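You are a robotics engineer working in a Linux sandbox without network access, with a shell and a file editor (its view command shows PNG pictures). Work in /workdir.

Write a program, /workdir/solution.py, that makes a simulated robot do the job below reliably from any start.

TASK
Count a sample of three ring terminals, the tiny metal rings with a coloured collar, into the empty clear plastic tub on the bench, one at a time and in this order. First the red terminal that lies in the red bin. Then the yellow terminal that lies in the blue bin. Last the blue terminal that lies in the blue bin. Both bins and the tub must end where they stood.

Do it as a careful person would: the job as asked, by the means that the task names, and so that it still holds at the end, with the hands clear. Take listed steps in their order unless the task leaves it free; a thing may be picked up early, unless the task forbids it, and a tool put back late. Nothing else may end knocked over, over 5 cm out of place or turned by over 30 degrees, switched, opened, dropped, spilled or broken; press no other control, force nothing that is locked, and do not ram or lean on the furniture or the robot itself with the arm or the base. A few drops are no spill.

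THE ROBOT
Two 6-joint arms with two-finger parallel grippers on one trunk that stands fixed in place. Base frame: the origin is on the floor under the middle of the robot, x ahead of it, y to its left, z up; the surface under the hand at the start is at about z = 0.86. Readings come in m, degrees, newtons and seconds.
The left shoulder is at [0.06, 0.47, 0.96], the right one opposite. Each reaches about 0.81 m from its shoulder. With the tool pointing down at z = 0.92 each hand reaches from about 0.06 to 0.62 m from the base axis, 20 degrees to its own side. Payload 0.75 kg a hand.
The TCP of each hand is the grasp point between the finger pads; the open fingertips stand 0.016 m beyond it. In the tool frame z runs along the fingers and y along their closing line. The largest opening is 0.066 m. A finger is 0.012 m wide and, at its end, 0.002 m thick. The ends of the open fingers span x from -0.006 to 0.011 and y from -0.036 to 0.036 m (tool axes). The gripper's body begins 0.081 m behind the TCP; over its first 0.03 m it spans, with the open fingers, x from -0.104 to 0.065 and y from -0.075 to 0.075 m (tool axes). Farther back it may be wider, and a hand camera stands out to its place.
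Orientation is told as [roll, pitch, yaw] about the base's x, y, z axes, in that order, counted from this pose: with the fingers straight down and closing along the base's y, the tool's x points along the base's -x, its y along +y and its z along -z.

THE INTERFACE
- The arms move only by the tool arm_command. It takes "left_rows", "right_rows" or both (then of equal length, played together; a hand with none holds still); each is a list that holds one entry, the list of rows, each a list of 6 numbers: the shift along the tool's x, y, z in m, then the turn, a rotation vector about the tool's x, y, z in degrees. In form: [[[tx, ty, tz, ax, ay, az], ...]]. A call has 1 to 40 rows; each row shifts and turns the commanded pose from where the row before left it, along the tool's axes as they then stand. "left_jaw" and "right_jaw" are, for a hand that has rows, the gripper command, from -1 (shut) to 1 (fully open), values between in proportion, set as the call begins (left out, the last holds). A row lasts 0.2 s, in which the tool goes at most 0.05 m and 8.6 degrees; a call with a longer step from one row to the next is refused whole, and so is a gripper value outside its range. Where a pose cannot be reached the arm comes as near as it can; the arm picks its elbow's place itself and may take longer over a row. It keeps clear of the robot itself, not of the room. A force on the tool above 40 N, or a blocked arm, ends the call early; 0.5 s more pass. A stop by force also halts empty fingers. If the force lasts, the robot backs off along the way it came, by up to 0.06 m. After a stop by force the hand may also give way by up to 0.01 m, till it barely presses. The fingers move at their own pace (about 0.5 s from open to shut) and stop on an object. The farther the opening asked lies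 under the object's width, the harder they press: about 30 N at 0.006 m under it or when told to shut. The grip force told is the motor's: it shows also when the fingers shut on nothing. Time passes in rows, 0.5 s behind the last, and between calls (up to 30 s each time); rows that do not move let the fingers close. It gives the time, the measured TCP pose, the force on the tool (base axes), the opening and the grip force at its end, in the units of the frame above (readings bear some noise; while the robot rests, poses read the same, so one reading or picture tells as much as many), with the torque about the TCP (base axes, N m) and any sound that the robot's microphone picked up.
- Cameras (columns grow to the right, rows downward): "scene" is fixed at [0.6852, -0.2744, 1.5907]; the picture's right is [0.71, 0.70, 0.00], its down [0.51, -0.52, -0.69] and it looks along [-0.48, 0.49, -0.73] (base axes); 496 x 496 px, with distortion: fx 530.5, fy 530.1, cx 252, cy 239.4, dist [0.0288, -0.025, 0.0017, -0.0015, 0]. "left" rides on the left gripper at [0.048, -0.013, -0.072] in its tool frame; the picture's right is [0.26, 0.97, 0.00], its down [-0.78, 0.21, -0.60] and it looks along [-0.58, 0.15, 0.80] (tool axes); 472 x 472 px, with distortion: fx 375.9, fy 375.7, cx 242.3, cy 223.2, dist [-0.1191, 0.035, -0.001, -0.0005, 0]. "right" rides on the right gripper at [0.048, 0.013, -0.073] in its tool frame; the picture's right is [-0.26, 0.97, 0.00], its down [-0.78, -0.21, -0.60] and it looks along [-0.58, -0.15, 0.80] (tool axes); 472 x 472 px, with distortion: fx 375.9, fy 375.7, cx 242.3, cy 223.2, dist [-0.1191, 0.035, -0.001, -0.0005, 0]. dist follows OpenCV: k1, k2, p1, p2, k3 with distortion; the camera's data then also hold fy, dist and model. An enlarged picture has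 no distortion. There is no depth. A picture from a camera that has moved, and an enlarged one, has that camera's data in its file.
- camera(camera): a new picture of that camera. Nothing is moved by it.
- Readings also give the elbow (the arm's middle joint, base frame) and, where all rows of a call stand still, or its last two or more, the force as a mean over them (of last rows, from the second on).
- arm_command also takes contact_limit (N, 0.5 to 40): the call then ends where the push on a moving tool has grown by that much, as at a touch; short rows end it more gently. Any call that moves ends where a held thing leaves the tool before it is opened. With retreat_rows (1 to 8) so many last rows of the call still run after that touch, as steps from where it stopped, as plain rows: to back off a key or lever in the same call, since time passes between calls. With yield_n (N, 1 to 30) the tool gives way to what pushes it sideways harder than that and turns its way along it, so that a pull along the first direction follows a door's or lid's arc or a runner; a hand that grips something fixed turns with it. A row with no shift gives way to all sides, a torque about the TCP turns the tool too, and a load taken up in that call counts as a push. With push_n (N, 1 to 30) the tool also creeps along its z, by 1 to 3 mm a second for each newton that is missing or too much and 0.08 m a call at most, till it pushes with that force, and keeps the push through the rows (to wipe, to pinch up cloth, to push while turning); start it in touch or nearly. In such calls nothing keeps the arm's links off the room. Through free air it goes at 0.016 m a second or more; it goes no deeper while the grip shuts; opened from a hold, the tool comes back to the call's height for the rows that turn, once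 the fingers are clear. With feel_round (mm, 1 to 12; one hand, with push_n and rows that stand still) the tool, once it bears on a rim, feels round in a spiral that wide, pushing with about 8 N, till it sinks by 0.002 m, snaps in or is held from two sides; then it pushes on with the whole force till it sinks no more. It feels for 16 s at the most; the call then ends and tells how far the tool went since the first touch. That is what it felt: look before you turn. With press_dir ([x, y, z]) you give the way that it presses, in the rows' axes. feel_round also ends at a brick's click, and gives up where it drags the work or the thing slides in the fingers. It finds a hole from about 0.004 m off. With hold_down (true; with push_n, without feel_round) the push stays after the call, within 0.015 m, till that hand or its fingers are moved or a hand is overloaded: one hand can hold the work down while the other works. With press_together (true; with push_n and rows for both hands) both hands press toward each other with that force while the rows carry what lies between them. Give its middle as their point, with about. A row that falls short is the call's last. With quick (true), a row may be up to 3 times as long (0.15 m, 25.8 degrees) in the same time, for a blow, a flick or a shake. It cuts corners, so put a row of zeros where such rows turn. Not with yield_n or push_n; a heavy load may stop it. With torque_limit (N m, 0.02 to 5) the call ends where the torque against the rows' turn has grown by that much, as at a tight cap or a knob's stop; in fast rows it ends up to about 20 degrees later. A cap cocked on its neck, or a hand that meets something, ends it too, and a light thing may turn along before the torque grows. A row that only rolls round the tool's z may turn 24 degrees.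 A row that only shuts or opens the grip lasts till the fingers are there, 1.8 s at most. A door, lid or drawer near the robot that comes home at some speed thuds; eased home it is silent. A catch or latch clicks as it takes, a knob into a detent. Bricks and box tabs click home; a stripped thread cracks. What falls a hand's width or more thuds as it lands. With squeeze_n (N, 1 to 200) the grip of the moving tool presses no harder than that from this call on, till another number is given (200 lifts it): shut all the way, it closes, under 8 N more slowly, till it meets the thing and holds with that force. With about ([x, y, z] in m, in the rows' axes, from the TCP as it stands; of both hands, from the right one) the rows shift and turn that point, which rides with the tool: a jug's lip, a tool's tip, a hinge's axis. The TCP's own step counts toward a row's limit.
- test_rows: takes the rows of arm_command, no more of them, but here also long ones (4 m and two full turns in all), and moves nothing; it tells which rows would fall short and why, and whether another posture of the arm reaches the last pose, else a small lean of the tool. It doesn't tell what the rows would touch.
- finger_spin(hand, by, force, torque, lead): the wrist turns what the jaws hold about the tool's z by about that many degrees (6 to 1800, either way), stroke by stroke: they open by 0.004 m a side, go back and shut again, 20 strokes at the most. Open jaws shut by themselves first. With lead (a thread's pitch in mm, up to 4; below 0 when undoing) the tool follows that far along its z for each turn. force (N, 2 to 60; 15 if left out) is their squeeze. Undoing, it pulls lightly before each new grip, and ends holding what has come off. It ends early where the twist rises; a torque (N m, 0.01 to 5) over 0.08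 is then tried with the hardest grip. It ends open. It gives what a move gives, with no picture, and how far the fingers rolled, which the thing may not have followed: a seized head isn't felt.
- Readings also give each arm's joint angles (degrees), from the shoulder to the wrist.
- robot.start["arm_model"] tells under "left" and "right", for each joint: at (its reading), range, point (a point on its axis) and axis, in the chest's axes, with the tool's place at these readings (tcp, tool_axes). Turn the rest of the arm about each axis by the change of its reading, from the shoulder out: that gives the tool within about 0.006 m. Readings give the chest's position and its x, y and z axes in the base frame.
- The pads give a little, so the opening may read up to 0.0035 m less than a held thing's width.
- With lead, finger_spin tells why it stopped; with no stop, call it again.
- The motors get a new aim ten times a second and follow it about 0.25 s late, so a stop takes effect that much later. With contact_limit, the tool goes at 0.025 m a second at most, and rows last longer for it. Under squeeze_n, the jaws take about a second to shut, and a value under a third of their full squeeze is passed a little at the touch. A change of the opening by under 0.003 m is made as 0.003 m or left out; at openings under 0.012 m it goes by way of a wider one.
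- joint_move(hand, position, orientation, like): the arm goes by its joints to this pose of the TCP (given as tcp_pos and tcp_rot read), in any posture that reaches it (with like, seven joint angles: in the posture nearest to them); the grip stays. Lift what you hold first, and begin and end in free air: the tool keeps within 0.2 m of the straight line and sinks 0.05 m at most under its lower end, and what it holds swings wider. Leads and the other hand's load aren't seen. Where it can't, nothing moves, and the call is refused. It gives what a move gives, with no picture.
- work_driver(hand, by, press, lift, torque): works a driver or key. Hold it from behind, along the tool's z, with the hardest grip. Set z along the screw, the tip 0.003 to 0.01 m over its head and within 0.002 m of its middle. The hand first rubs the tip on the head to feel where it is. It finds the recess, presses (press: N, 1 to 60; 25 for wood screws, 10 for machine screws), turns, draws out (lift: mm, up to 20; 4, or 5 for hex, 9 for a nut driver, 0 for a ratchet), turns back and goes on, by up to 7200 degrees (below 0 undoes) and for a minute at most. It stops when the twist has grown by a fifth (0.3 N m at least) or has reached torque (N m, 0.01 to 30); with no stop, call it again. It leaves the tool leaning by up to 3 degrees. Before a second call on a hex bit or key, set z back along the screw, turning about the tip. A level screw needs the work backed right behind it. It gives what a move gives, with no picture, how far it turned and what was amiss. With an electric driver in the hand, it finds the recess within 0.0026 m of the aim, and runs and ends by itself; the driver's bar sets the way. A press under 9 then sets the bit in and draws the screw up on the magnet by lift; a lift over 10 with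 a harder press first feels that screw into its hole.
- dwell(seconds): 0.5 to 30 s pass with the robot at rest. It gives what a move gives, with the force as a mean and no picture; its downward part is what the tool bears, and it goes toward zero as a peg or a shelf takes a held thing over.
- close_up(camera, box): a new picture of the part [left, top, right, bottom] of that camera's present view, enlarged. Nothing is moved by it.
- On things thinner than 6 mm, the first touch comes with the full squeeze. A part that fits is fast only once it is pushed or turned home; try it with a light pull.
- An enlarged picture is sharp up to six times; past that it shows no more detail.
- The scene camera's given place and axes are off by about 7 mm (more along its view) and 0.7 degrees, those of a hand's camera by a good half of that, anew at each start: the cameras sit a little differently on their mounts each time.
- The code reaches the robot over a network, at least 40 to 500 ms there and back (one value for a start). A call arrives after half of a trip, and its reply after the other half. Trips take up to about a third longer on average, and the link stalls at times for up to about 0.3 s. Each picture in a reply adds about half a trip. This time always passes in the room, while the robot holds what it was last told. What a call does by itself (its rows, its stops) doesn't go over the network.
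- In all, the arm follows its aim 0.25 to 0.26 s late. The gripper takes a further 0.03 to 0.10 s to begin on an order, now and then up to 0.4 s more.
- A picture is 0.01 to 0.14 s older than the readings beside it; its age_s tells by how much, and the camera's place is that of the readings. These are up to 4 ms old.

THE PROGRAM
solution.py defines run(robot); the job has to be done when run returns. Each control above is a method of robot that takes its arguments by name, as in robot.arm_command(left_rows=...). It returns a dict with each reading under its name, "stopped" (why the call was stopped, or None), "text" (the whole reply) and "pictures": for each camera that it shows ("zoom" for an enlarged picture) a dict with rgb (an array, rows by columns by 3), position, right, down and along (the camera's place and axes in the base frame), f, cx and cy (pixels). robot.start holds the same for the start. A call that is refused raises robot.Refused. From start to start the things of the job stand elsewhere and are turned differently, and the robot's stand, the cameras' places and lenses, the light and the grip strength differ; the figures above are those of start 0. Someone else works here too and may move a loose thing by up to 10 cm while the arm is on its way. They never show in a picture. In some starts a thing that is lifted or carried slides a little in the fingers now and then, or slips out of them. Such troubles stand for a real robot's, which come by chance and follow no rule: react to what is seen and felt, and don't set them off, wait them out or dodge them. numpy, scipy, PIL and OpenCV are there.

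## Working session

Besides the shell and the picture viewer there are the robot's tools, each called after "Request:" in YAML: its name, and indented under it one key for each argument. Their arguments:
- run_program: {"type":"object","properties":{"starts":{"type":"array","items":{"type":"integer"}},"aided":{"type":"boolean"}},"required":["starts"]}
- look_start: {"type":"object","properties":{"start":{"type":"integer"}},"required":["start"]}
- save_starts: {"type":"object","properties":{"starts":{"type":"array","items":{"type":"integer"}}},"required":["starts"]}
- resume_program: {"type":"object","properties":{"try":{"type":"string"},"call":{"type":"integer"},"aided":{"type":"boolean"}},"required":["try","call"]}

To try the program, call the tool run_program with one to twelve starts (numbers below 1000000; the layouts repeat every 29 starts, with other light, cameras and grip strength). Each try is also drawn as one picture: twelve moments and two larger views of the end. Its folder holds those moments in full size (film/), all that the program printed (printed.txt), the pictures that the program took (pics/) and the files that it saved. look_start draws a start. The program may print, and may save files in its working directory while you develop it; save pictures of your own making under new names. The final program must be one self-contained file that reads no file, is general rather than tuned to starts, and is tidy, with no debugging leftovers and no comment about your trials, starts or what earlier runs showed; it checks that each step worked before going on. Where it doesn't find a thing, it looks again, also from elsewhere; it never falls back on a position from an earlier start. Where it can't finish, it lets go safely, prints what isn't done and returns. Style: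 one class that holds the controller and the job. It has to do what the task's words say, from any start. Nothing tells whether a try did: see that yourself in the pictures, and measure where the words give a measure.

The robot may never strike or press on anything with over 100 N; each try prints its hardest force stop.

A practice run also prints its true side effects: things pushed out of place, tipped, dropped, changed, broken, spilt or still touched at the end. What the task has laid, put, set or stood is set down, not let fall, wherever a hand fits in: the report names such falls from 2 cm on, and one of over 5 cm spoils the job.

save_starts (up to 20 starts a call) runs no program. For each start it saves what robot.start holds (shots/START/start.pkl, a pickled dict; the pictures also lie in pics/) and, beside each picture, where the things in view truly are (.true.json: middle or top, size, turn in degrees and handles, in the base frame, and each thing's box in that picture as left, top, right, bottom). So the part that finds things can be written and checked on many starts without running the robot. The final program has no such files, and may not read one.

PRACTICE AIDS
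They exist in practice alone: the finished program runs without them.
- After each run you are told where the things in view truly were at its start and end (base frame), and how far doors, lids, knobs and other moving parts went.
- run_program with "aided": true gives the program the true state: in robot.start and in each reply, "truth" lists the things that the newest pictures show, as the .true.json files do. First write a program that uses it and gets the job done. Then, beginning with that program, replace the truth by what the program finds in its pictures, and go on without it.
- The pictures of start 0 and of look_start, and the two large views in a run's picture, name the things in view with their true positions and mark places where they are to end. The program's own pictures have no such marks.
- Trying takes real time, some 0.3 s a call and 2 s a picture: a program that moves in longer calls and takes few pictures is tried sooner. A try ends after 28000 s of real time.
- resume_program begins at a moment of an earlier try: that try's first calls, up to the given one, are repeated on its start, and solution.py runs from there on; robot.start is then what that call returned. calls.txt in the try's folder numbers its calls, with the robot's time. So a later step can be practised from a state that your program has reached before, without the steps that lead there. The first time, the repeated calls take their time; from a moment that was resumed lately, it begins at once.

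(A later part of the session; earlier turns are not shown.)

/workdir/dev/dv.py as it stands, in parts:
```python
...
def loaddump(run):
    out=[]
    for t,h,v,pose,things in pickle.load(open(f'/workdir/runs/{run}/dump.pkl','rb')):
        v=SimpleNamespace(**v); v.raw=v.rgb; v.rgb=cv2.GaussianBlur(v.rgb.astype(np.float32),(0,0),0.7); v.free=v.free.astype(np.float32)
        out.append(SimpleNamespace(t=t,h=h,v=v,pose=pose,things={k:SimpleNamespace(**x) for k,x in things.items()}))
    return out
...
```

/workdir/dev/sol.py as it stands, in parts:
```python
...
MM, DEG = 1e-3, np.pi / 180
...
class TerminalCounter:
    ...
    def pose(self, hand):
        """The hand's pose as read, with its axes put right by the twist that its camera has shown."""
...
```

```bash
cd /workdir; grep -E "^(24[0-9]|1918|1919|2158|2195) " runs/040_start9/log.txt | cut -c1-330; sed -n '/^1713/,/^1935/p' runs/040_start9/log.txt | grep -v locate | cut -c1-130; sed -n '/^304/,/^530/p' runs/040_start9/log.txt | grep -v locate | cut -c1-150; cd dev;  python - <<'E'
from dv import *
L=loaddump('040_start9')
for d in L:
    if 1880<d.t<1935 or 2150<d.t<2200: print('%.0f'%d.t,d.h,d.pose[:3]/MM,d.pose[3:]/DEG)
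E
```

```text
246 STOP [-9.   7.6 -5.3] [394.8 186.1 997.5] stopped in row 11 (left hand): the held thing left the tool; the commanded pose is now the 
248 STOP [-4.2  4.8 -4.2] [394.8 186.1 997.1] stopped in row 1 (left hand): the held thing left the tool; the commanded pose is now the  
249 TRUTH [340. 134. 863.] y77 t135 o69 [ 320. -190.  867.] y-90 t0 o140 [ 320. -150.  867.] y-90 t0 o101 | wei [281.  14.] 97 red [319. 269.] -90 blu [ 320. -170.] -90
1918 STOP [ -7.6 -21.5 -11.2] [ 233.2   -3.3 1055.9]  t: 1918.4 left_tcp_pos: [0.2505, 0.5055, 1.0824] left_tcp_rot: [2.1, -1.6, -3.6] left_force: [0.4, -1.7, 0.0] left_torque: [-0.12, 0.3, 0.04] left_gri
1919 STOP [ -7.5 -21.9 -12. ] [ 2.3380e+02 -9.0000e-01  1.0563e+03]  t: 1919.3 left_tcp_pos: [0.2505, 0.5055, 1.0824] left_tcp_rot: [2.1, -1.6, -3.6] left_force: [-0.6, -0.9, 0.4] left_torque: [-0.1, 0.28, 0.04] left_gr
2158 STOP [ -7.4 -21.5 -11.3] [ 240.4   -4.1 1052.9]  t: 2158.1 left_tcp_pos: [0.2481, 0.508, 1.0855] left_tcp_rot: [4.0, -0.9, -4.5] left_force: [-6.4, -2.1, -5.4] left_torque: [0.01, 0.04, 0.02] left_gr
2195 STOP [ 7.  11.8  1. ] [ 242.6  -46.7 1038.5]  t: 2194.9 left_tcp_pos: [0.2535, 0.506, 1.0827] left_tcp_rot: [1.3, -1.9, -3.9] left_force: [-1.9, -0.9, -0.6] left_torque: [-0.01, 0.1, -0.01] left_g
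1713 lost sight at 110.0
1720 scan l [432.5 219.5]
1728 scan l [387.5 179.5]
1740 scan l [387.5 259.5]
1746 scan l [462.5 244.5]
1753 scan l [462.5 194.5]
1759 scan l [422.5 219.5]
1764 scan l [420. 200.]
1770 scan l [305.8 264. ]
1775 scan l [260. 200.]
1780 scan l [260. 340.]
1786 scan l [420. 340.]
1794 scan l [260.  60.]
1798 scan l [279.6  17.5]
1804 scan l [420.  60.]
1811 scan l [420. 480.]
1820 scan r [ 328.1 -160.5] yellow [ 312. -194.  867.] 6 r0 q67 o144 blue [ 308. -155.  867.] 8 r0 q62 o105
1826 scan r [420. -80.]
1836 scan l [260. 480.]
1845 scan r [260. -80.] blue [ 243. -121.  860.] -82 r0 q32? o84
1851 scan r [ 260. -220.]
1856 scan r [ 420. -220.]
1862 scan r [ 420. -360.]
1868 scan r [ 260. -360.]
1877 scan l [375. 160.] red [420. 165. 860.] -180 r138 q42? o140 red [327. 167. 860.] -174 r138 q45? o85 red [353. 167. 860.] -174
1883 scan l [260.8 224. ]
1888 scan l [215. 160.]
1894 scan l [215. 300.]
1899 scan l [375. 300.]
1906 scan l [215.  20.]
1918 STOP [ -7.6 -21.5 -11.2] [ 233.2   -3.3 1055.9]  t: 1918.4 left_tcp_pos: [0.2505, 0.5055, 1.0824] left_tcp_rot: [2.1, -1.6, -
1919 STOP [ -7.5 -21.9 -12. ] [ 2.3380e+02 -9.0000e-01  1.0563e+03]  t: 1919.3 left_tcp_pos: [0.2505, 0.5055, 1.0824] left_tcp_rot
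1920 STOP [ -8.1 -21.3 -12.4] [2.3440e+02 2.0000e-01 1.0573e+03]  t: 1920.2 left_tcp_pos: [0.2506, 0.5056, 1.0825] left_tcp_rot: [
1921 STOP [ -8.1 -21.1 -11. ] [ 234.6    1.3 1057.6]  t: 1921.1 left_tcp_pos: [0.2506, 0.5056, 1.0825] left_tcp_rot: [2.1, -1.6, -
1921 scan r [234.6 -22.5]
1934 scan l [375.  20.] red [349. -25. 860.] 123 r138 q50 o21
1934 stray [-34.3 -51.9] [0. 0. 0.]
1948 scan l [349.1 -24.8]
1961 scan r [304.1 -64.8] blue [ 194. -159.  860.] 86 r138 q42 o117 red [339. -27. 860.] 123 r0 q36 o18 blue [ 220. -119.  860.] 4
1975 scan l [304.1  15.2] red [341. -26. 860.] 120 r0 q36 o19
1981 scan l [3.791e+02 2.000e-01]
1994 scan r [379.1 -49.8]
2001 scan r [339.1 -24.8]
2015 scan l [286.6  15.2]
2020 scan l [260.  60.]
2031 scan r [ 330.6 -160.8] yellow [ 315. -191.  865.] 6 r0 q68 o144 blue [ 311. -152.  865.] 9 r0 q63 o105
2037 scan r [420. -80.]
2044 scan r [260. -80.] blue [ 238. -132.  860.] -75 r0 q33? o87
2057 scan l [420.  60.] red [347. -25. 860.] 123 r-138 q29 o26
2068 scan r [ 260. -220.] yellow [ 316. -178.  862.] 6 r0 q67 o124 blue [ 311. -138.  862.] 8 r0 q63 o84
2078 scan l [328.7 271.1]
2088 scan r [ 420. -220.]
2099 scan l [420. 200.]
2105 scan l [260. 200.]
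2115 scan r [ 420. -360.]
2121 scan r [ 260. -360.]
2129 scan l [420. 340.]
2136 scan l [260. 340.]
2143 scan l [420. 480.]
2149 scan l [260. 480.]
2158 STOP [ -7.4 -21.5 -11.3] [ 240.4   -4.1 1052.9]  t: 2158.1 left_tcp_pos: [0.2481, 0.508, 1.0855] left_tcp_rot: [4.0, -0.9, -4
2159 STOP [ -8.4 -22.  -11.7] [ 241.5   -1.1 1054.5]  t: 2159.0 left_tcp_pos: [0.2483, 0.5081, 1.0856] left_tcp_rot: [4.0, -1.0, -
2159 scan r [241.6 -24.8]
2172 scan l [215.  20.]
2184 scan r [ 285.6 -200.8] yellow [ 319. -190.  865.] 7 r0 q76 o143 blue [ 314. -150.  865.] 6 r0 q77 o103
2189 unsure red [322.5 -27.3 863.9] -10 UNSURE
2189 scan r [ 375. -120.] yellow [ 304. -193.  864.] 7 r0 q72 o143 blue [ 301. -154.  864.] 7 r0 q73 o104
2195 STOP [ 7.  11.8  1. ] [ 242.6  -46.7 1038.5]  t: 2194.9 left_tcp_pos: [0.2535, 0.506, 1.0827] left_tcp_rot: [1.3, -1.9, -3.9]
2196 STOP [ 8.7 22.3  8.7] [ 237.   -49.6 1044.8]  t: 2195.8 left_tcp_pos: [0.2535, 0.506, 1.0826] left_tcp_rot: [1.3, -1.9, -3.9]
2196 scan r [ 215. -120.]
2208 scan l [375.  20.] red [350. -24. 860.] 126 r138 q54 o26
2208 grasp [-45.5 -64.2   9.2] 160.0 [286. -17.  17.] gap 3.8 open 13.0 score -25.5
2222   h 105.6 shift [-1.5 -3.2  0. ] -0.5 r -138.0 q 35 43
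2224   h 51.2 shift [-7.3  4.9 -4. ] -0.9 r -138.0 q 51 48
2226   h 19.2 shift [-0.7 -0.8 -1.9] 0.9 r 0.0 q 47 48
(1.3 -0.3 13.0 0.0 6)(0.6 -0.1 10.5 0.0 7)(-0.2 0.9 7.3 0.0 6)(-0.2 0.6 7.0 1.7 9)(-0.0 -0.2 6.6 3.3 6)(0.2 -0.6 6.0 4.7 14)2234  
2251 release [-0.  -6.9 12.3] [ 7.2  1.6 -5.8] gap 14.0
(-1.1 0.4 9.3 0.5 5)(-0.9 0.5 7.4 0.6 5)(-0.5 -0.2 5.5 0.7 5)(0.1 -0.2 3.9 1.1 7)(0.0 -0.2 2.6 1.8 6)(-0.1 -0.2 -0.4 0.8 7)2265   
2276 scan l [281.3  16.6] red [281.  19. 862.] -169 r138 q63 o-24
2276 COUNTED red [ 1.5 -0.5  4. ]
2276 COLOUR yellow
2289 scan r [ 334.1 -163.3] yellow [ 309. -193.  863.] 6 r0 q67 o145 blue [ 305. -154.  863.] 7 r0 q57 o105
2289 grasp [ -6.4 -21.    4. ] 0.0 [5.6 0.  0. ] gap 12.5 open 18.0 score 9.5
2300   h 112.0 shift [-0.4 -2.6  0. ] -0.1 r 0.0 q 68 48
2303   h 57.3 shift [2.1 0.4 0. ] 0.1 r 0.0 q 72 48
2305   h 19.3 shift [0.8 0.2 1.5] 0.1 r 0.0 q 68 48
(0.7 -1.3 12.4 0.0 6)(0.7 -1.4 11.0 0.6 6)(0.3 -0.4 9.1 0.7 6)(0.3 0.0 7.3 0.9 6)(-0.2 -0.1 5.6 1.2 10)(-0.1 0.0 5.5 3.1 13)2313  
2315 DROP [299.4 -92.7 858.2]
2333 TRUTH [269.  16. 867.] y-82 t135 o-23 [273. -72. 863.] y-133 t0 o20 [ 317. -150.  867.] y-89 t0 o102 | wei [278.  16.] 96 blu
2340 scan r [300.5 -92.6] red [270.  12. 859.] -166 r138 q68 o-14 yellow [266. -73. 860.] -38 r0 q52 o21
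2340 stray [-70.4 -45.5] [40. 60.  0.]
2364 SLIDE left [37.7 54.8 -0. ] at [78. -0. 51.] 7.2 cost 488.7
2377   pinch 8.2 3.4 [-0.1 -0.  -3.2] [ 0.3 -0.  -0.2]
2385 SLIDE left [37.3 53.9 -0. ] at [78. -0. 51.] 7.2 cost 488.1
2398   pinch 7.3 20.5 [-0.3  0.2 -2.8] [-0.3  0.2  0.2]
2409 SLIDE left [-3.5  2.3 -0. ] at [78. -0. 51.] 7.2 cost 465.8
2424 scan r [266.2 -72.7] yellow [272. -72. 860.] -38 r0 q40 o85
2424 grasp [-139.9   63.7    4.8] 170.0 [132.3 -23.3 -23.3] gap 9.0 open 18.0 score 2.2
2442   h 78.9 shift [7.9 3.2 0. ] -0.5 r 0.0 q 53 48
2445   h 45.8 shift [-3.6 -1.5  3.7] 0.3 r 0.0 q 66 48
2447   h 16.2 shift [-1.3 -1.1 -1.4] 0.0 r 0.0 q 69 48
(0.3 -0.8 15.2 0.1 -2)(0.3 -0.0 15.0 2.0 -3)(0.5 0.4 14.8 3.7 -1)(0.6 0.6 14.9 5.8 -1)(0.8 0.9 14.1 7.0 1)(1.1 1.4 13.8 8.7 2)(0.9
2465 DROP [308.4 -19.9 858.1]
2483 TRUTH [309.  69. 867.] y-80 t135 o-22 [269. -30. 863.] y34 t135 o48 [ 317. -150.  867.] y-89 t0 o152 | wei [319.  70.] 98 blu
2489 scan r [308.9 -21.9] yellow [267. -32. 860.] -55 r-138 q51 o49
2489 stray [-2.   5.9] [40. 20.  0.]
2496 scan r [267.5 -31.6] yellow [272. -31. 860.] -58 r0 q39 o48 blue [ 234. -125.  860.] -81 r138 q32? o150
2496 grasp [-88.6  65.9   5.6] -180.0 [122.4  -4.5  -7.8] gap 7.7 open 18.0 score 4.4
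2513   h 107.4 shift [-0.1  3.7  0. ] -1.5 r -138.0 q 41 48
2516   h 54.6 shift [-0.1 -1.  -0.1] 0.1 r -138.0 q 41 48
2518   h 20.5 shift [-0.4 -0.3 -0.5] 0.8 r -138.0 q 50 48
(-0.1 -0.3 12.6 0.0 5)(0.1 -0.6 10.5 0.0 6)(-0.0 -0.9 7.5 0.0 4)(0.2 0.0 6.3 0.8 8)(0.3 0.0 6.2 2.7 7)(0.4 0.1 6.2 4.7 11)2526   a
2528 DROP [350.9 -80.3 859.4]
2544 TRUTH [309.  69. 867.] y-80 t135 o-22 [362.   3. 863.] y167 t135 o13 [ 317. -150.  867.] y-89 t0 o152 | wei [319.  70.] 98 bl
2549 scan r [350.8 -81.6]
2558 scan r [ 305.8 -121.6] blue [ 319. -154.  863.] 5 r0 q69 o148
2571 scan r [305.8 -41.6] red [325.  70. 862.] -170 r138 q56 o-23 yellow [365.  -9. 860.] 78 r138 q44 o11 blue [230. -75. 860.] -4
2571 stray [-78.1 -40.5] [-20.   0.   0.]
2589 SLIDE left [-17.1  -2.4   0. ] at [78. -0. 51.] 7.2 cost 455.3
2602   pinch 7.9 4.5 [ 0.3  0.3 -2.1] [0.1 0.1 0.2]
2612 SLIDE left [-3.2  3.5 -0. ] at [78. -0. 51.] 7.2 cost 454.0
2620 scan l [365.3  -8.7] red [312.  67. 862.] -170 r138 q71 o-24
2633 scan r [320.3 -48.7] blue [ 215. -130.  860.] -178 r-138 q29? o158
2647 scan l [320.3  31.3] red [311.  70. 864.] -169 r0 q65 o-23 yellow [363.  -6. 860.] 70 r0 q33 o20
2647 grasp [-79.3 -39.5   2.9] 85.0 [155.3  -6.   10.4] gap 4.1 open 27.0 score -18.0
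2670   h 112.9 shift [0.1 4.6 0. ] 0.0 r 138.0 q 48 48
2673   h 54.7 shift [-0.4 -2.5 -4. ] 5.3 r 138.0 q 47 48
2675   h 18.2 shift [-2.7 -2.  -4.1] 2.6 r 138.0 q 55 28
(1.9 -0.2 15.9 1.4 15)(1.9 -0.3 15.9 3.4 16)2679   at [ 1.9 -0.3 10. ] [ 0.4 -0.3 -0.2]2685   grip 16.7
2706 scan l [312.3  67.9] red [302.  74. 864.] -167 r138 q66 o-27
2715 scan l [267.3  27.9] red [307.  72. 861.] -167 r138 q57 o-26 yellow [376.  12. 860.] 78 r0 q41 o35
2715 stray [  2.7 -12.5] [0. 0. 0.]
2731 scan l [376.3  11.7] red [297.  69. 863.] -168 r138 q69 o-27
2746 scan r [331.3 -28.3] red [294.  65. 861.] -168 r138 q68 o-25 yellow [362.   4. 860.] 82 r0 q42 o33
2746 grasp [-66.8 -61.4   4.7] 85.0 [166.7   4.2   4.2] gap 9.9 open 27.0 score 0.2
2766   h 114.2 shift [ 2.8 -7.2  0. ] -2.7 r 138.0 q 59 48
2769   h 51.3 shift [-0.9 -0.5 -2.8] 0.2 r 138.0 q 50 48
2771   h 22.4 shift [ 1.2 -0.8  0.7] 0.4 r 138.0 q 47 40
(0.3 0.3 15.9 0.6 6)(-1.1 -0.5 12.2 0.0 6)(-0.4 0.0 11.2 1.0 6)(-0.7 0.1 9.7 1.5 6)(-0.7 0.1 8.7 2.5 5)(-0.5 0.8 8.3 4.1 6)(0.3 1.
2809 scan r [362.5   4.3] red [302.  67. 864.] -176 r0 q34 o-30
2816 scan r [317.5 -35.7] red [294.  65. 861.] -168 r138 q69 o-26 yellow [363.   4. 860.] 104 r138 q43 o30
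2816 stray [-28.2  -7.2] [0. 0. 0.]
2829 scan r [362.7   3.8] red [301.  67. 864.] -159 r-138 q36 o-31
2838 scan r [317.7 -36.2] red [295.  65. 861.] -169 r138 q68 o-26 yellow [363.   4. 860.] 107 r0 q39 o29
2838 grasp [-61.8 -59.8   6.3] -160.0 [306.8  21.2  21.2] gap 4.8 open 18.0 score -5.5
2853   h 98.1 shift [ -5.4 -12.7   0. ] 0.9 r 138.0 q 58 48
2855   h 34.6 shift [ 1.   2.5 -2.5] -0.0 r 138.0 q 55 48
2860   h 20.0 shift [2.2 1.2 0.4] -0.2 r 138.0 q 54 48
(1.5 -2.3 13.2 0.2 2)(0.9 -0.9 11.0 0.0 3)(0.5 -0.2 9.7 0.7 3)(1.3 0.8 9.2 2.2 5)(1.4 0.7 8.0 3.0 5)(1.1 0.8 5.4 2.4 6)(1.3 0.9 5.
2886 release [-20.4   3.   16.8] [7.2 3.  0. ] gap 15.2
(-0.5 -0.9 10.7 0.0 4)(-0.0 -0.3 9.1 0.4 7)(0.3 -0.1 6.6 0.0 7)(-0.2 -0.4 2.9 0.0 4)(0.4 0.4 1.9 1.0 5)(-0.1 0.1 -0.7 0.3 5)2897  
2909 scan r [297.5  64. ] yellow [307.  51. 860.] -174 r138 q55 o-32 red [300.  69. 860.] -168 r138 q53 o-27
2909 COUNTED yellow [-17.9  -9.2   4. ]
2909 COLOUR blue
2915 scan r [ 337.4 -171.4] blue [ 301. -157.  864.] 7 r0 q62 o157
2915 grasp [-5.5 18.2  4. ] 0.0 [6.5 0.  0. ] gap 12.5 open 18.0 score 9.5
2927   h 113.9 shift [3.5 0.3 0. ] -1.2 r 0.0 q 72 48
2930   h 55.7 shift [1.9 0.4 0.3] 0.3 r 0.0 q 67 48
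2932   h 20.9 shift [ 1.2  0.4 -0.2] 0.0 r 0.0 q 69 48
(0.1 -0.5 12.0 0.0 6)(0.5 -0.2 10.0 0.0 6)(0.7 0.2 8.0 0.0 6)(-0.0 -0.6 6.5 0.5 7)(0.5 -0.1 5.9 1.9 9)(0.6 0.1 5.8 3.8 14)2940   a
2942 DROP [239.2  52.  856.2]
2957 TRUTH [288.  65. 867.] y-84 t135 o-26 [294.  48. 867.] y-90 t135 o-31 [242.  37. 863.] y25 t135 o21 | wei [294.  66.] 92 red 
2962 scan r [238.7  50.4] blue [243.  45. 860.] -58 r138 q51 o22 red [305.  71. 856.] -167 r0 q43 o-28 yellow [312.  53. 856.] -17
2962 stray [-20.1 -11.5] [80.  0.  0.]
2982 SLIDE left [80.9 -2.5 -0. ] at [78. -0. 51.] 7.2 cost 485.1
2995   pinch 7.8 7.2 [ 0.   0.9 -2.7] [-0.2  0.2  0.1]
3005 SLIDE left [-0.2 -4.8 -0. ] at [78. -0. 51.] 7.2 cost 483.7
3010 scan l [243.1  44.5] blue [245.  46. 860.] -60 r138 q48? o103
3017 scan l [198.1   4.5] blue [250.  45. 860.] -60 r138 q58 o98
3017 grasp [-14.5 132.4   1.8] 0.0 [-60.4   0.    0. ] gap 43.2 open 18.0 score 10.0
3029   h 113.8 shift [-5.   0.5  0. ] -0.4 r 138.0 q 58 48
3032   h 55.9 shift [-1.   0.8  1.8] -0.4 r 138.0 q 50 48
3034   h 20.9 shift [-0.7  0.3 -0.2] 0.0 r 138.0 q 49 48
(-0.7 -0.7 14.1 0.2 6)(-0.7 -1.0 12.4 0.5 6)(-0.7 -1.1 10.3 0.4 7)(-0.8 -0.6 8.6 0.7 6)(-0.2 0.1 6.4 0.5 6)(0.3 0.2 4.2 0.3 10)(-0
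3045 DROP [325.5  87.8 858.2]
3061 TRUTH [372.  66. 867.] y-82 t135 o-26 [377.  49. 867.] y-90 t135 o-30 [320.  71. 863.] y-17 t135 o26 | wei [378.  69.] 93 red
3068 scan l [326.2  87.6] blue [331.  85. 860.] -97 r0 q43 o24 red [390.  76. 864.] -167 r138 q46 o-29 yellow [397.  58. 864.] -17
3068 stray [ -5.1 -31.3] [0. 0. 0.]
3068 scan l [331.4  84.9] blue [331.  85. 860.] -102 r138 q50 o24 red [390.  76. 863.] -167 r138 q49 o-29 yellow [396.  58. 863.] 
3068 grasp [14.7 52.5  5.9] -20.0 [-121.9   19.5  -33.8] gap 5.6 open 13.0 score -19.0
3099   h 90.3 shift [ 1.6 -9.2  0. ] -8.0 r 138.0 q 47 48
3102   h 42.3 shift [-2.7 -2.3  4. ] 6.3 r 138.0 q 58 34
3104   h 15.9 shift [ 2.3 -0.4 -5. ] -0.1 r 138.0 q 39 37
(-0.8 1.0 14.9 1.2 7)(-0.7 0.8 14.9 3.2 11)3108   at [-0.6  0.6  8.9] [-0.   0.5 -0.2]3110   grip 6.1
3110 DROP [322.3 151.1 859.4]
3128 TRUTH [372.  66. 867.] y-82 t135 o-26 [377.  49. 867.] y-90 t135 o-30 [296. 175. 863.] y-7 t135 o70 | wei [378.  69.] 93 red 
3133 scan l [322.3 151.4] red [388.  81. 863.] -169 r0 q35 o-27 blue [295. 191. 860.] -91 r138 q43? o73
3141 scan l [277.3 111.4] red [386.  79. 863.] -167 r138 q65 o-24
3152 scan l [277.3 191.4] blue [298. 185. 860.] -92 r138 q48 o66
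3152 stray [  0.1 -12.7] [-20. -40.   0.]
3162 scan l [297.6 184.8] blue [306. 192. 860.] -92 r138 q44? o66
3170 scan l [252.6 144.8]
3181 scan l [252.6 224.8] blue [304. 186. 860.] -93 r138 q48 o62
3181 grasp [117.5  66.1   3.2] -10.0 [-103.1   29.    -7.8] gap 5.7 open 18.0 score -1.8
3200   h 93.0 shift [ 1.2 -2.1  0. ] 0.3 r 138.0 q 46 48
3203   h 39.3 shift [ 0.6 -1.7  4. ] -0.9 r 138.0 q 50 48
3204   h 18.0 shift [ 0.1 -0.3  1.5] -0.3 r 138.0 q 56 48
(-0.6 0.2 14.8 1.1 -2)(-0.5 0.8 13.5 1.8 -1)(-0.3 0.3 12.9 3.2 -2)(-0.3 0.9 11.8 4.1 -1)(-0.1 0.3 11.3 5.6 0)(-0.2 0.6 10.0 6.3 1)
3236 release [30.   3.5 12.1] [7.2 0.  3. ] gap 13.7
(-0.3 -0.2 7.6 0.0 6)(-0.0 -0.6 6.7 1.1 6)(-0.0 -0.4 4.9 1.3 6)(0.1 -0.7 3.1 1.5 7)(0.4 -0.9 1.4 1.8 6)(-0.1 -0.4 -0.6 1.2 6)3247 
3258 scan l [381.3  71.7] blue [375. 106. 862.] 5 r138 q62 o-25 yellow [390.  55. 862.] -175 r138 q59 o-31 red [384.  72. 862.] -1
3258 COUNTED blue [32.7  1.   4. ]
3263 SLIDE left [-99.4 -56.9  -0. ] at [ 0. 42. 51.] 277.2 cost 527.4
3279   pinch 7.2 20.9 [-0.3  0.3 -2.1] [-0.  -0.  -0.1]
3290 SLIDE left [-0.1  3.5 -0. ] at [78. -0. 51.] 7.2 cost 480.9
304 TRUTH [334. -18. 863.] y-148 t135 o17 [ 320. -190.  867.] y-90 t0 o140 [ 320. -150.  867.] y-90 t0 o101 | wei [281.  14.] 97 blu [ 320. -170.] -90
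307 scan l [346.8  15.7]
320 scan r [301.8 -24.3]
334 scan l [301.8  55.7]
341 scan l [376.8  40.7]
355 scan r [376.8  -9.3]
370 scan l [336.8  15.7]
< truncated lines 220-374 >
1693 scan l [215. 300.]
1700 scan l [375. 160.] red [432. 219. 860.] -89 r138 q38 o185 red [427. 192. 860.] -86 r0 q37? o164 red [425. 168. 860.] -177 r138 q42? o145 red [415
1700 grasp [ 179.5 -176.6    1.3] 0.0 [-88.8   3.    5.2] gap 10.9 open 18.0 score 6.3
1713 lost sight at 110.0
1720 scan l [432.5 219.5]
1728 scan l [387.5 179.5]
1740 scan l [387.5 259.5]
1746 scan l [462.5 244.5]
1753 scan l [462.5 194.5]
1759 scan l [422.5 219.5]
1764 scan l [420. 200.]
1770 scan l [305.8 264. ]
1775 scan l [260. 200.]
1780 scan l [260. 340.]
1786 scan l [420. 340.]
1794 scan l [260.  60.]
1798 scan l [279.6  17.5]
1804 scan l [420.  60.]
1811 scan l [420. 480.]
1820 scan r [ 328.1 -160.5] yellow [ 312. -194.  867.] 6 r0 q67 o144 blue [ 308. -155.  867.] 8 r0 q62 o105
1826 scan r [420. -80.]
1836 scan l [260. 480.]
1845 scan r [260. -80.] blue [ 243. -121.  860.] -82 r0 q32? o84
1851 scan r [ 260. -220.]
1856 scan r [ 420. -220.]
1862 scan r [ 420. -360.]
1868 scan r [ 260. -360.]
1877 scan l [375. 160.] red [420. 165. 860.] -180 r138 q42? o140 red [327. 167. 860.] -174 r138 q45? o85 red [353. 167. 860.] -174 r0 q42? o96 red [38
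1883 scan l [260.8 224. ]
1888 scan l [215. 160.]
1894 scan l [215. 300.]
1899 scan l [375. 300.]
1906 scan l [215.  20.]
1918 STOP [ -7.6 -21.5 -11.2] [ 233.2   -3.3 1055.9]  t: 1918.4 left_tcp_pos: [0.2505, 0.5055, 1.0824] left_tcp_rot: [2.1, -1.6, -3.6] left_force: [0.
1919 STOP [ -7.5 -21.9 -12. ] [ 2.3380e+02 -9.0000e-01  1.0563e+03]  t: 1919.3 left_tcp_pos: [0.2505, 0.5055, 1.0824] left_tcp_rot: [2.1, -1.6, -3.6] 
1920 STOP [ -8.1 -21.3 -12.4] [2.3440e+02 2.0000e-01 1.0573e+03]  t: 1920.2 left_tcp_pos: [0.2506, 0.5056, 1.0825] left_tcp_rot: [2.1, -1.6, -3.6] lef
1921 STOP [ -8.1 -21.1 -11. ] [ 234.6    1.3 1057.6]  t: 1921.1 left_tcp_pos: [0.2506, 0.5056, 1.0825] left_tcp_rot: [2.1, -1.6, -3.5] left_force: [-0
1921 scan r [234.6 -22.5]
1934 scan l [375.  20.] red [349. -25. 860.] 123 r138 q50 o21
1934 stray [-34.3 -51.9] [0. 0. 0.]
1948 scan l [349.1 -24.8]
1961 scan r [304.1 -64.8] blue [ 194. -159.  860.] 86 r138 q42 o117 red [339. -27. 860.] 123 r0 q36 o18 blue [ 220. -119.  860.] 48 r138 q32? o68
1975 scan l [304.1  15.2] red [341. -26. 860.] 120 r0 q36 o19
1981 scan l [3.791e+02 2.000e-01]
1994 scan r [379.1 -49.8]
2001 scan r [339.1 -24.8]
2015 scan l [286.6  15.2]
2020 scan l [260.  60.]
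2031 scan r [ 330.6 -160.8] yellow [ 315. -191.  865.] 6 r0 q68 o144 blue [ 311. -152.  865.] 9 r0 q63 o105
2037 scan r [420. -80.]
2044 scan r [260. -80.] blue [ 238. -132.  860.] -75 r0 q33? o87
2057 scan l [420.  60.] red [347. -25. 860.] 123 r-138 q29 o26
2068 scan r [ 260. -220.] yellow [ 316. -178.  862.] 6 r0 q67 o124 blue [ 311. -138.  862.] 8 r0 q63 o84
2078 scan l [328.7 271.1]
2088 scan r [ 420. -220.]
2099 scan l [420. 200.]
2105 scan l [260. 200.]
2115 scan r [ 420. -360.]
2121 scan r [ 260. -360.]
2129 scan l [420. 340.]
2136 scan l [260. 340.]
2143 scan l [420. 480.]
2149 scan l [260. 480.]
2158 STOP [ -7.4 -21.5 -11.3] [ 240.4   -4.1 1052.9]  t: 2158.1 left_tcp_pos: [0.2481, 0.508, 1.0855] left_tcp_rot: [4.0, -0.9, -4.5] left_force: [-6.
2159 STOP [ -8.4 -22.  -11.7] [ 241.5   -1.1 1054.5]  t: 2159.0 left_tcp_pos: [0.2483, 0.5081, 1.0856] left_tcp_rot: [4.0, -1.0, -4.5] left_force: [-6
2159 scan r [241.6 -24.8]
2172 scan l [215.  20.]
2184 scan r [ 285.6 -200.8] yellow [ 319. -190.  865.] 7 r0 q76 o143 blue [ 314. -150.  865.] 6 r0 q77 o103
2189 unsure red [322.5 -27.3 863.9] -10 UNSURE
2189 scan r [ 375. -120.] yellow [ 304. -193.  864.] 7 r0 q72 o143 blue [ 301. -154.  864.] 7 r0 q73 o104
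2195 STOP [ 7.  11.8  1. ] [ 242.6  -46.7 1038.5]  t: 2194.9 left_tcp_pos: [0.2535, 0.506, 1.0827] left_tcp_rot: [1.3, -1.9, -3.9] left_force: [-1.9, 
2196 STOP [ 8.7 22.3  8.7] [ 237.   -49.6 1044.8]  t: 2195.8 left_tcp_pos: [0.2535, 0.506, 1.0826] left_tcp_rot: [1.3, -1.9, -3.9] left_force: [-1.8, 
2196 scan r [ 215. -120.]
2208 scan l [375.  20.] red [350. -24. 860.] 126 r138 q54 o26
2208 grasp [-45.5 -64.2   9.2] 160.0 [286. -17.  17.] gap 3.8 open 13.0 score -25.5
2222   h 105.6 shift [-1.5 -3.2  0. ] -0.5 r -138.0 q 35 43
2224   h 51.2 shift [-7.3  4.9 -4. ] -0.9 r -138.0 q 51 48
2226   h 19.2 shift [-0.7 -0.8 -1.9] 0.9 r 0.0 q 47 48
(1.3 -0.3 13.0 0.0 6)(0.6 -0.1 10.5 0.0 7)(-0.2 0.9 7.3 0.0 6)(-0.2 0.6 7.0 1.7 9)(-0.0 -0.2 6.6 3.3 6)(0.2 -0.6 6.0 4.7 14)2234   at [ 0.1 -0.7  0. ]
2251 release [-0.  -6.9 12.3] [ 7.2  1.6 -5.8] gap 14.0
(-1.1 0.4 9.3 0.5 5)(-0.9 0.5 7.4 0.6 5)(-0.5 -0.2 5.5 0.7 5)(0.1 -0.2 3.9 1.1 7)(0.0 -0.2 2.6 1.8 6)(-0.1 -0.2 -0.4 0.8 7)2265   at [-0.1 -0.2 -0.4] 
2276 scan l [281.3  16.6] red [281.  19. 862.] -169 r138 q63 o-24
2276 COUNTED red [ 1.5 -0.5  4. ]
2276 COLOUR yellow
2289 scan r [ 334.1 -163.3] yellow [ 309. -193.  863.] 6 r0 q67 o145 blue [ 305. -154.  863.] 7 r0 q57 o105
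2289 grasp [ -6.4 -21.    4. ] 0.0 [5.6 0.  0. ] gap 12.5 open 18.0 score 9.5
2300   h 112.0 shift [-0.4 -2.6  0. ] -0.1 r 0.0 q 68 48
2303   h 57.3 shift [2.1 0.4 0. ] 0.1 r 0.0 q 72 48
2305   h 19.3 shift [0.8 0.2 1.5] 0.1 r 0.0 q 68 48
(0.7 -1.3 12.4 0.0 6)(0.7 -1.4 11.0 0.6 6)(0.3 -0.4 9.1 0.7 6)(0.3 0.0 7.3 0.9 6)(-0.2 -0.1 5.6 1.2 10)(-0.1 0.0 5.5 3.1 13)2313   at [-0.8 -0.6 -0.5]
2315 DROP [299.4 -92.7 858.2]
2333 TRUTH [269.  16. 867.] y-82 t135 o-23 [273. -72. 863.] y-133 t0 o20 [ 317. -150.  867.] y-89 t0 o102 | wei [278.  16.] 96 blu [ 317. -170.] -89 r
2340 scan r [300.5 -92.6] red [270.  12. 859.] -166 r138 q68 o-14 yellow [266. -73. 860.] -38 r0 q52 o21
2340 stray [-70.4 -45.5] [40. 60.  0.]
2364 SLIDE left [37.7 54.8 -0. ] at [78. -0. 51.] 7.2 cost 488.7
2377   pinch 8.2 3.4 [-0.1 -0.  -3.2] [ 0.3 -0.  -0.2]
2385 SLIDE left [37.3 53.9 -0. ] at [78. -0. 51.] 7.2 cost 488.1
2398   pinch 7.3 20.5 [-0.3  0.2 -2.8] [-0.3  0.2  0.2]
2409 SLIDE left [-3.5  2.3 -0. ] at [78. -0. 51.] 7.2 cost 465.8
2424 scan r [266.2 -72.7] yellow [272. -72. 860.] -38 r0 q40 o85
2424 grasp [-139.9   63.7    4.8] 170.0 [132.3 -23.3 -23.3] gap 9.0 open 18.0 score 2.2
2442   h 78.9 shift [7.9 3.2 0. ] -0.5 r 0.0 q 53 48
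2445   h 45.8 shift [-3.6 -1.5  3.7] 0.3 r 0.0 q 66 48
2447   h 16.2 shift [-1.3 -1.1 -1.4] 0.0 r 0.0 q 69 48
(0.3 -0.8 15.2 0.1 -2)(0.3 -0.0 15.0 2.0 -3)(0.5 0.4 14.8 3.7 -1)(0.6 0.6 14.9 5.8 -1)(0.8 0.9 14.1 7.0 1)(1.1 1.4 13.8 8.7 2)(0.9 0.7 11.7 8.7 1)(1.2
2465 DROP [308.4 -19.9 858.1]
2483 TRUTH [309.  69. 867.] y-80 t135 o-22 [269. -30. 863.] y34 t135 o48 [ 317. -150.  867.] y-89 t0 o152 | wei [319.  70.] 98 blu [ 317. -170.] -89 r
2489 scan r [308.9 -21.9] yellow [267. -32. 860.] -55 r-138 q51 o49
2489 stray [-2.   5.9] [40. 20.  0.]
2496 scan r [267.5 -31.6] yellow [272. -31. 860.] -58 r0 q39 o48 blue [ 234. -125.  860.] -81 r138 q32? o150
2496 grasp [-88.6  65.9   5.6] -180.0 [122.4  -4.5  -7.8] gap 7.7 open 18.0 score 4.4
2513   h 107.4 shift [-0.1  3.7  0. ] -1.5 r -138.0 q 41 48
2516   h 54.6 shift [-0.1 -1.  -0.1] 0.1 r -138.0 q 41 48
2518   h 20.5 shift [-0.4 -0.3 -0.5] 0.8 r -138.0 q 50 48
(-0.1 -0.3 12.6 0.0 5)(0.1 -0.6 10.5 0.0 6)(-0.0 -0.9 7.5 0.0 4)(0.2 0.0 6.3 0.8 8)(0.3 0.0 6.2 2.7 7)(0.4 0.1 6.2 4.7 11)2526   at [0.3 0.1 0.2] [-0.
2528 DROP [350.9 -80.3 859.4]
2544 TRUTH [309.  69. 867.] y-80 t135 o-22 [362.   3. 863.] y167 t135 o13 [ 317. -150.  867.] y-89 t0 o152 | wei [319.  70.] 98 blu [ 317. -170.] -89 
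2549 scan r [350.8 -81.6]
2558 scan r [ 305.8 -121.6] blue [ 319. -154.  863.] 5 r0 q69 o148
2571 scan r [305.8 -41.6] red [325.  70. 862.] -170 r138 q56 o-23 yellow [365.  -9. 860.] 78 r138 q44 o11 blue [230. -75. 860.] -4 r0 q37? o103 blue [
2571 stray [-78.1 -40.5] [-20.   0.   0.]
2589 SLIDE left [-17.1  -2.4   0. ] at [78. -0. 51.] 7.2 cost 455.3
2602   pinch 7.9 4.5 [ 0.3  0.3 -2.1] [0.1 0.1 0.2]
2612 SLIDE left [-3.2  3.5 -0. ] at [78. -0. 51.] 7.2 cost 454.0
2620 scan l [365.3  -8.7] red [312.  67. 862.] -170 r138 q71 o-24
2633 scan r [320.3 -48.7] blue [ 215. -130.  860.] -178 r-138 q29? o158
2647 scan l [320.3  31.3] red [311.  70. 864.] -169 r0 q65 o-23 yellow [363.  -6. 860.] 70 r0 q33 o20
2647 grasp [-79.3 -39.5   2.9] 85.0 [155.3  -6.   10.4] gap 4.1 open 27.0 score -18.0
2670   h 112.9 shift [0.1 4.6 0. ] 0.0 r 138.0 q 48 48
2673   h 54.7 shift [-0.4 -2.5 -4. ] 5.3 r 138.0 q 47 48
2675   h 18.2 shift [-2.7 -2.  -4.1] 2.6 r 138.0 q 55 28
(1.9 -0.2 15.9 1.4 15)(1.9 -0.3 15.9 3.4 16)2679   at [ 1.9 -0.3 10. ] [ 0.4 -0.3 -0.2]2685   grip 16.7
2706 scan l [312.3  67.9] red [302.  74. 864.] -167 r138 q66 o-27
2715 scan l [267.3  27.9] red [307.  72. 861.] -167 r138 q57 o-26 yellow [376.  12. 860.] 78 r0 q41 o35
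2715 stray [  2.7 -12.5] [0. 0. 0.]
2731 scan l [376.3  11.7] red [297.  69. 863.] -168 r138 q69 o-27
2746 scan r [331.3 -28.3] red [294.  65. 861.] -168 r138 q68 o-25 yellow [362.   4. 860.] 82 r0 q42 o33
2746 grasp [-66.8 -61.4   4.7] 85.0 [166.7   4.2   4.2] gap 9.9 open 27.0 score 0.2
2766   h 114.2 shift [ 2.8 -7.2  0. ] -2.7 r 138.0 q 59 48
2769   h 51.3 shift [-0.9 -0.5 -2.8] 0.2 r 138.0 q 50 48
2771   h 22.4 shift [ 1.2 -0.8  0.7] 0.4 r 138.0 q 47 40
(0.3 0.3 15.9 0.6 6)(-1.1 -0.5 12.2 0.0 6)(-0.4 0.0 11.2 1.0 6)(-0.7 0.1 9.7 1.5 6)(-0.7 0.1 8.7 2.5 5)(-0.5 0.8 8.3 4.1 6)(0.3 1.8 7.8 5.6 11)2780   
2809 scan r [362.5   4.3] red [302.  67. 864.] -176 r0 q34 o-30
2816 scan r [317.5 -35.7] red [294.  65. 861.] -168 r138 q69 o-26 yellow [363.   4. 860.] 104 r138 q43 o30
2816 stray [-28.2  -7.2] [0. 0. 0.]
2829 scan r [362.7   3.8] red [301.  67. 864.] -159 r-138 q36 o-31
2838 scan r [317.7 -36.2] red [295.  65. 861.] -169 r138 q68 o-26 yellow [363.   4. 860.] 107 r0 q39 o29
2838 grasp [-61.8 -59.8   6.3] -160.0 [306.8  21.2  21.2] gap 4.8 open 18.0 score -5.5
2853   h 98.1 shift [ -5.4 -12.7   0. ] 0.9 r 138.0 q 58 48
2855   h 34.6 shift [ 1.   2.5 -2.5] -0.0 r 138.0 q 55 48
2860   h 20.0 shift [2.2 1.2 0.4] -0.2 r 138.0 q 54 48
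(1.5 -2.3 13.2 0.2 2)(0.9 -0.9 11.0 0.0 3)(0.5 -0.2 9.7 0.7 3)(1.3 0.8 9.2 2.2 5)(1.4 0.7 8.0 3.0 5)(1.1 0.8 5.4 2.4 6)(1.3 0.9 5.3 4.4 7)(1.4 0.9 5.4
2886 release [-20.4   3.   16.8] [7.2 3.  0. ] gap 15.2
(-0.5 -0.9 10.7 0.0 4)(-0.0 -0.3 9.1 0.4 7)(0.3 -0.1 6.6 0.0 7)(-0.2 -0.4 2.9 0.0 4)(0.4 0.4 1.9 1.0 5)(-0.1 0.1 -0.7 0.3 5)2897   at [-0.1  0.1 -0.7]
2909 scan r [297.5  64. ] yellow [307.  51. 860.] -174 r138 q55 o-32 red [300.  69. 860.] -168 r138 q53 o-27
2909 COUNTED yellow [-17.9  -9.2   4. ]
2909 COLOUR blue
2915 scan r [ 337.4 -171.4] blue [ 301. -157.  864.] 7 r0 q62 o157
2915 grasp [-5.5 18.2  4. ] 0.0 [6.5 0.  0. ] gap 12.5 open 18.0 score 9.5
2927   h 113.9 shift [3.5 0.3 0. ] -1.2 r 0.0 q 72 48
2930   h 55.7 shift [1.9 0.4 0.3] 0.3 r 0.0 q 67 48
2932   h 20.9 shift [ 1.2  0.4 -0.2] 0.0 r 0.0 q 69 48
(0.1 -0.5 12.0 0.0 6)(0.5 -0.2 10.0 0.0 6)(0.7 0.2 8.0 0.0 6)(-0.0 -0.6 6.5 0.5 7)(0.5 -0.1 5.9 1.9 9)(0.6 0.1 5.8 3.8 14)2940   at [-1.2 -2.5 -0.2] [
2942 DROP [239.2  52.  856.2]
2957 TRUTH [288.  65. 867.] y-84 t135 o-26 [294.  48. 867.] y-90 t135 o-31 [242.  37. 863.] y25 t135 o21 | wei [294.  66.] 92 red [319. 269.] -90 blu 
2962 scan r [238.7  50.4] blue [243.  45. 860.] -58 r138 q51 o22 red [305.  71. 856.] -167 r0 q43 o-28 yellow [312.  53. 856.] -174 r138 q46 o-33
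2962 stray [-20.1 -11.5] [80.  0.  0.]
2982 SLIDE left [80.9 -2.5 -0. ] at [78. -0. 51.] 7.2 cost 485.1
2995   pinch 7.8 7.2 [ 0.   0.9 -2.7] [-0.2  0.2  0.1]
3005 SLIDE left [-0.2 -4.8 -0. ] at [78. -0. 51.] 7.2 cost 483.7
3010 scan l [243.1  44.5] blue [245.  46. 860.] -60 r138 q48? o103
3017 scan l [198.1   4.5] blue [250.  45. 860.] -60 r138 q58 o98
3017 grasp [-14.5 132.4   1.8] 0.0 [-60.4   0.    0. ] gap 43.2 open 18.0 score 10.0
3029   h 113.8 shift [-5.   0.5  0. ] -0.4 r 138.0 q 58 48
3032   h 55.9 shift [-1.   0.8  1.8] -0.4 r 138.0 q 50 48
3034   h 20.9 shift [-0.7  0.3 -0.2] 0.0 r 138.0 q 49 48
(-0.7 -0.7 14.1 0.2 6)(-0.7 -1.0 12.4 0.5 6)(-0.7 -1.1 10.3 0.4 7)(-0.8 -0.6 8.6 0.7 6)(-0.2 0.1 6.4 0.5 6)(0.3 0.2 4.2 0.3 10)(-0.9 -0.4 4.1 2.2 14)3
3045 DROP [325.5  87.8 858.2]
3061 TRUTH [372.  66. 867.] y-82 t135 o-26 [377.  49. 867.] y-90 t135 o-30 [320.  71. 863.] y-17 t135 o26 | wei [378.  69.] 93 red [319. 269.] -90 blu
3068 scan l [326.2  87.6] blue [331.  85. 860.] -97 r0 q43 o24 red [390.  76. 864.] -167 r138 q46 o-29 yellow [397.  58. 864.] -176 r138 q44 o-32
3068 stray [ -5.1 -31.3] [0. 0. 0.]
3068 scan l [331.4  84.9] blue [331.  85. 860.] -102 r138 q50 o24 red [390.  76. 863.] -167 r138 q49 o-29 yellow [396.  58. 863.] -173 r138 q43 o-32
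3068 grasp [14.7 52.5  5.9] -20.0 [-121.9   19.5  -33.8] gap 5.6 open 13.0 score -19.0
3099   h 90.3 shift [ 1.6 -9.2  0. ] -8.0 r 138.0 q 47 48
3102   h 42.3 shift [-2.7 -2.3  4. ] 6.3 r 138.0 q 58 34
3104   h 15.9 shift [ 2.3 -0.4 -5. ] -0.1 r 138.0 q 39 37
(-0.8 1.0 14.9 1.2 7)(-0.7 0.8 14.9 3.2 11)3108   at [-0.6  0.6  8.9] [-0.   0.5 -0.2]3110   grip 6.1
3110 DROP [322.3 151.1 859.4]
3128 TRUTH [372.  66. 867.] y-82 t135 o-26 [377.  49. 867.] y-90 t135 o-30 [296. 175. 863.] y-7 t135 o70 | wei [378.  69.] 93 red [319. 269.] -90 blu 
3133 scan l [322.3 151.4] red [388.  81. 863.] -169 r0 q35 o-27 blue [295. 191. 860.] -91 r138 q43? o73
3141 scan l [277.3 111.4] red [386.  79. 863.] -167 r138 q65 o-24
3152 scan l [277.3 191.4] blue [298. 185. 860.] -92 r138 q48 o66
3152 stray [  0.1 -12.7] [-20. -40.   0.]
3162 scan l [297.6 184.8] blue [306. 192. 860.] -92 r138 q44? o66
3170 scan l [252.6 144.8]
3181 scan l [252.6 224.8] blue [304. 186. 860.] -93 r138 q48 o62
3181 grasp [117.5  66.1   3.2] -10.0 [-103.1   29.    -7.8] gap 5.7 open 18.0 score -1.8
3200   h 93.0 shift [ 1.2 -2.1  0. ] 0.3 r 138.0 q 46 48
3203   h 39.3 shift [ 0.6 -1.7  4. ] -0.9 r 138.0 q 50 48
3204   h 18.0 shift [ 0.1 -0.3  1.5] -0.3 r 138.0 q 56 48
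(-0.6 0.2 14.8 1.1 -2)(-0.5 0.8 13.5 1.8 -1)(-0.3 0.3 12.9 3.2 -2)(-0.3 0.9 11.8 4.1 -1)(-0.1 0.3 11.3 5.6 0)(-0.2 0.6 10.0 6.3 1)(-0.3 0.5 9.2 7.5 1)
3236 release [30.   3.5 12.1] [7.2 0.  3. ] gap 13.7
(-0.3 -0.2 7.6 0.0 6)(-0.0 -0.6 6.7 1.1 6)(-0.0 -0.4 4.9 1.3 6)(0.1 -0.7 3.1 1.5 7)(0.4 -0.9 1.4 1.8 6)(-0.1 -0.4 -0.6 1.2 6)3247   at [-0.1 -0.4 -0.6
3258 scan l [381.3  71.7] blue [375. 106. 862.] 5 r138 q62 o-25 yellow [390.  55. 862.] -175 r138 q59 o-31 red [384.  72. 862.] -169 r138 q58 o-27
3258 COUNTED blue [32.7  1.   4. ]
3263 SLIDE left [-99.4 -56.9  -0. ] at [ 0. 42. 51.] 277.2 cost 527.4
3279   pinch 7.2 20.9 [-0.3  0.3 -2.1] [-0.  -0.  -0.1]
3290 SLIDE left [-0.1  3.5 -0. ] at [78. -0. 51.] 7.2 cost 480.9
1883 left [ 276.9  288.  1046.3] [-100.4    0.3    0.4]
1888 left [ 223.7  234.4 1053.1] [-100.1   -0.3   -0.7]
1894 left [ 230.3  364.6 1049.7] [-100.    -0.2   -0.2]
1899 left [ 382.6  373.1 1050.2] [-99.8   0.4   0.2]
1906 left [ 229.4   91.8 1051.3] [-100.   -0.    0.]
1921 right [ 234.6    1.3 1057.6] [-96.6   9.5  -3.7]
1934 left [ 385.3   95.2 1046.7] [-99.7  -1.2  -1.4]
2159 right [ 241.5   -1.1 1054.5] [-97.3   9.3  -4.1]
2172 left [ 227.6   92.8 1046.3] [-99.9   0.9  -0.2]
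2184 right [ 299. -136. 1044.] [-99.9  -0.8  -0.1]
2189 right [ 366.3  -68.6 1055.7] [-99.8   6.   -5.2]
2196 right [ 237.   -49.6 1044.8] [-99.5  -0.6   0. ]
```

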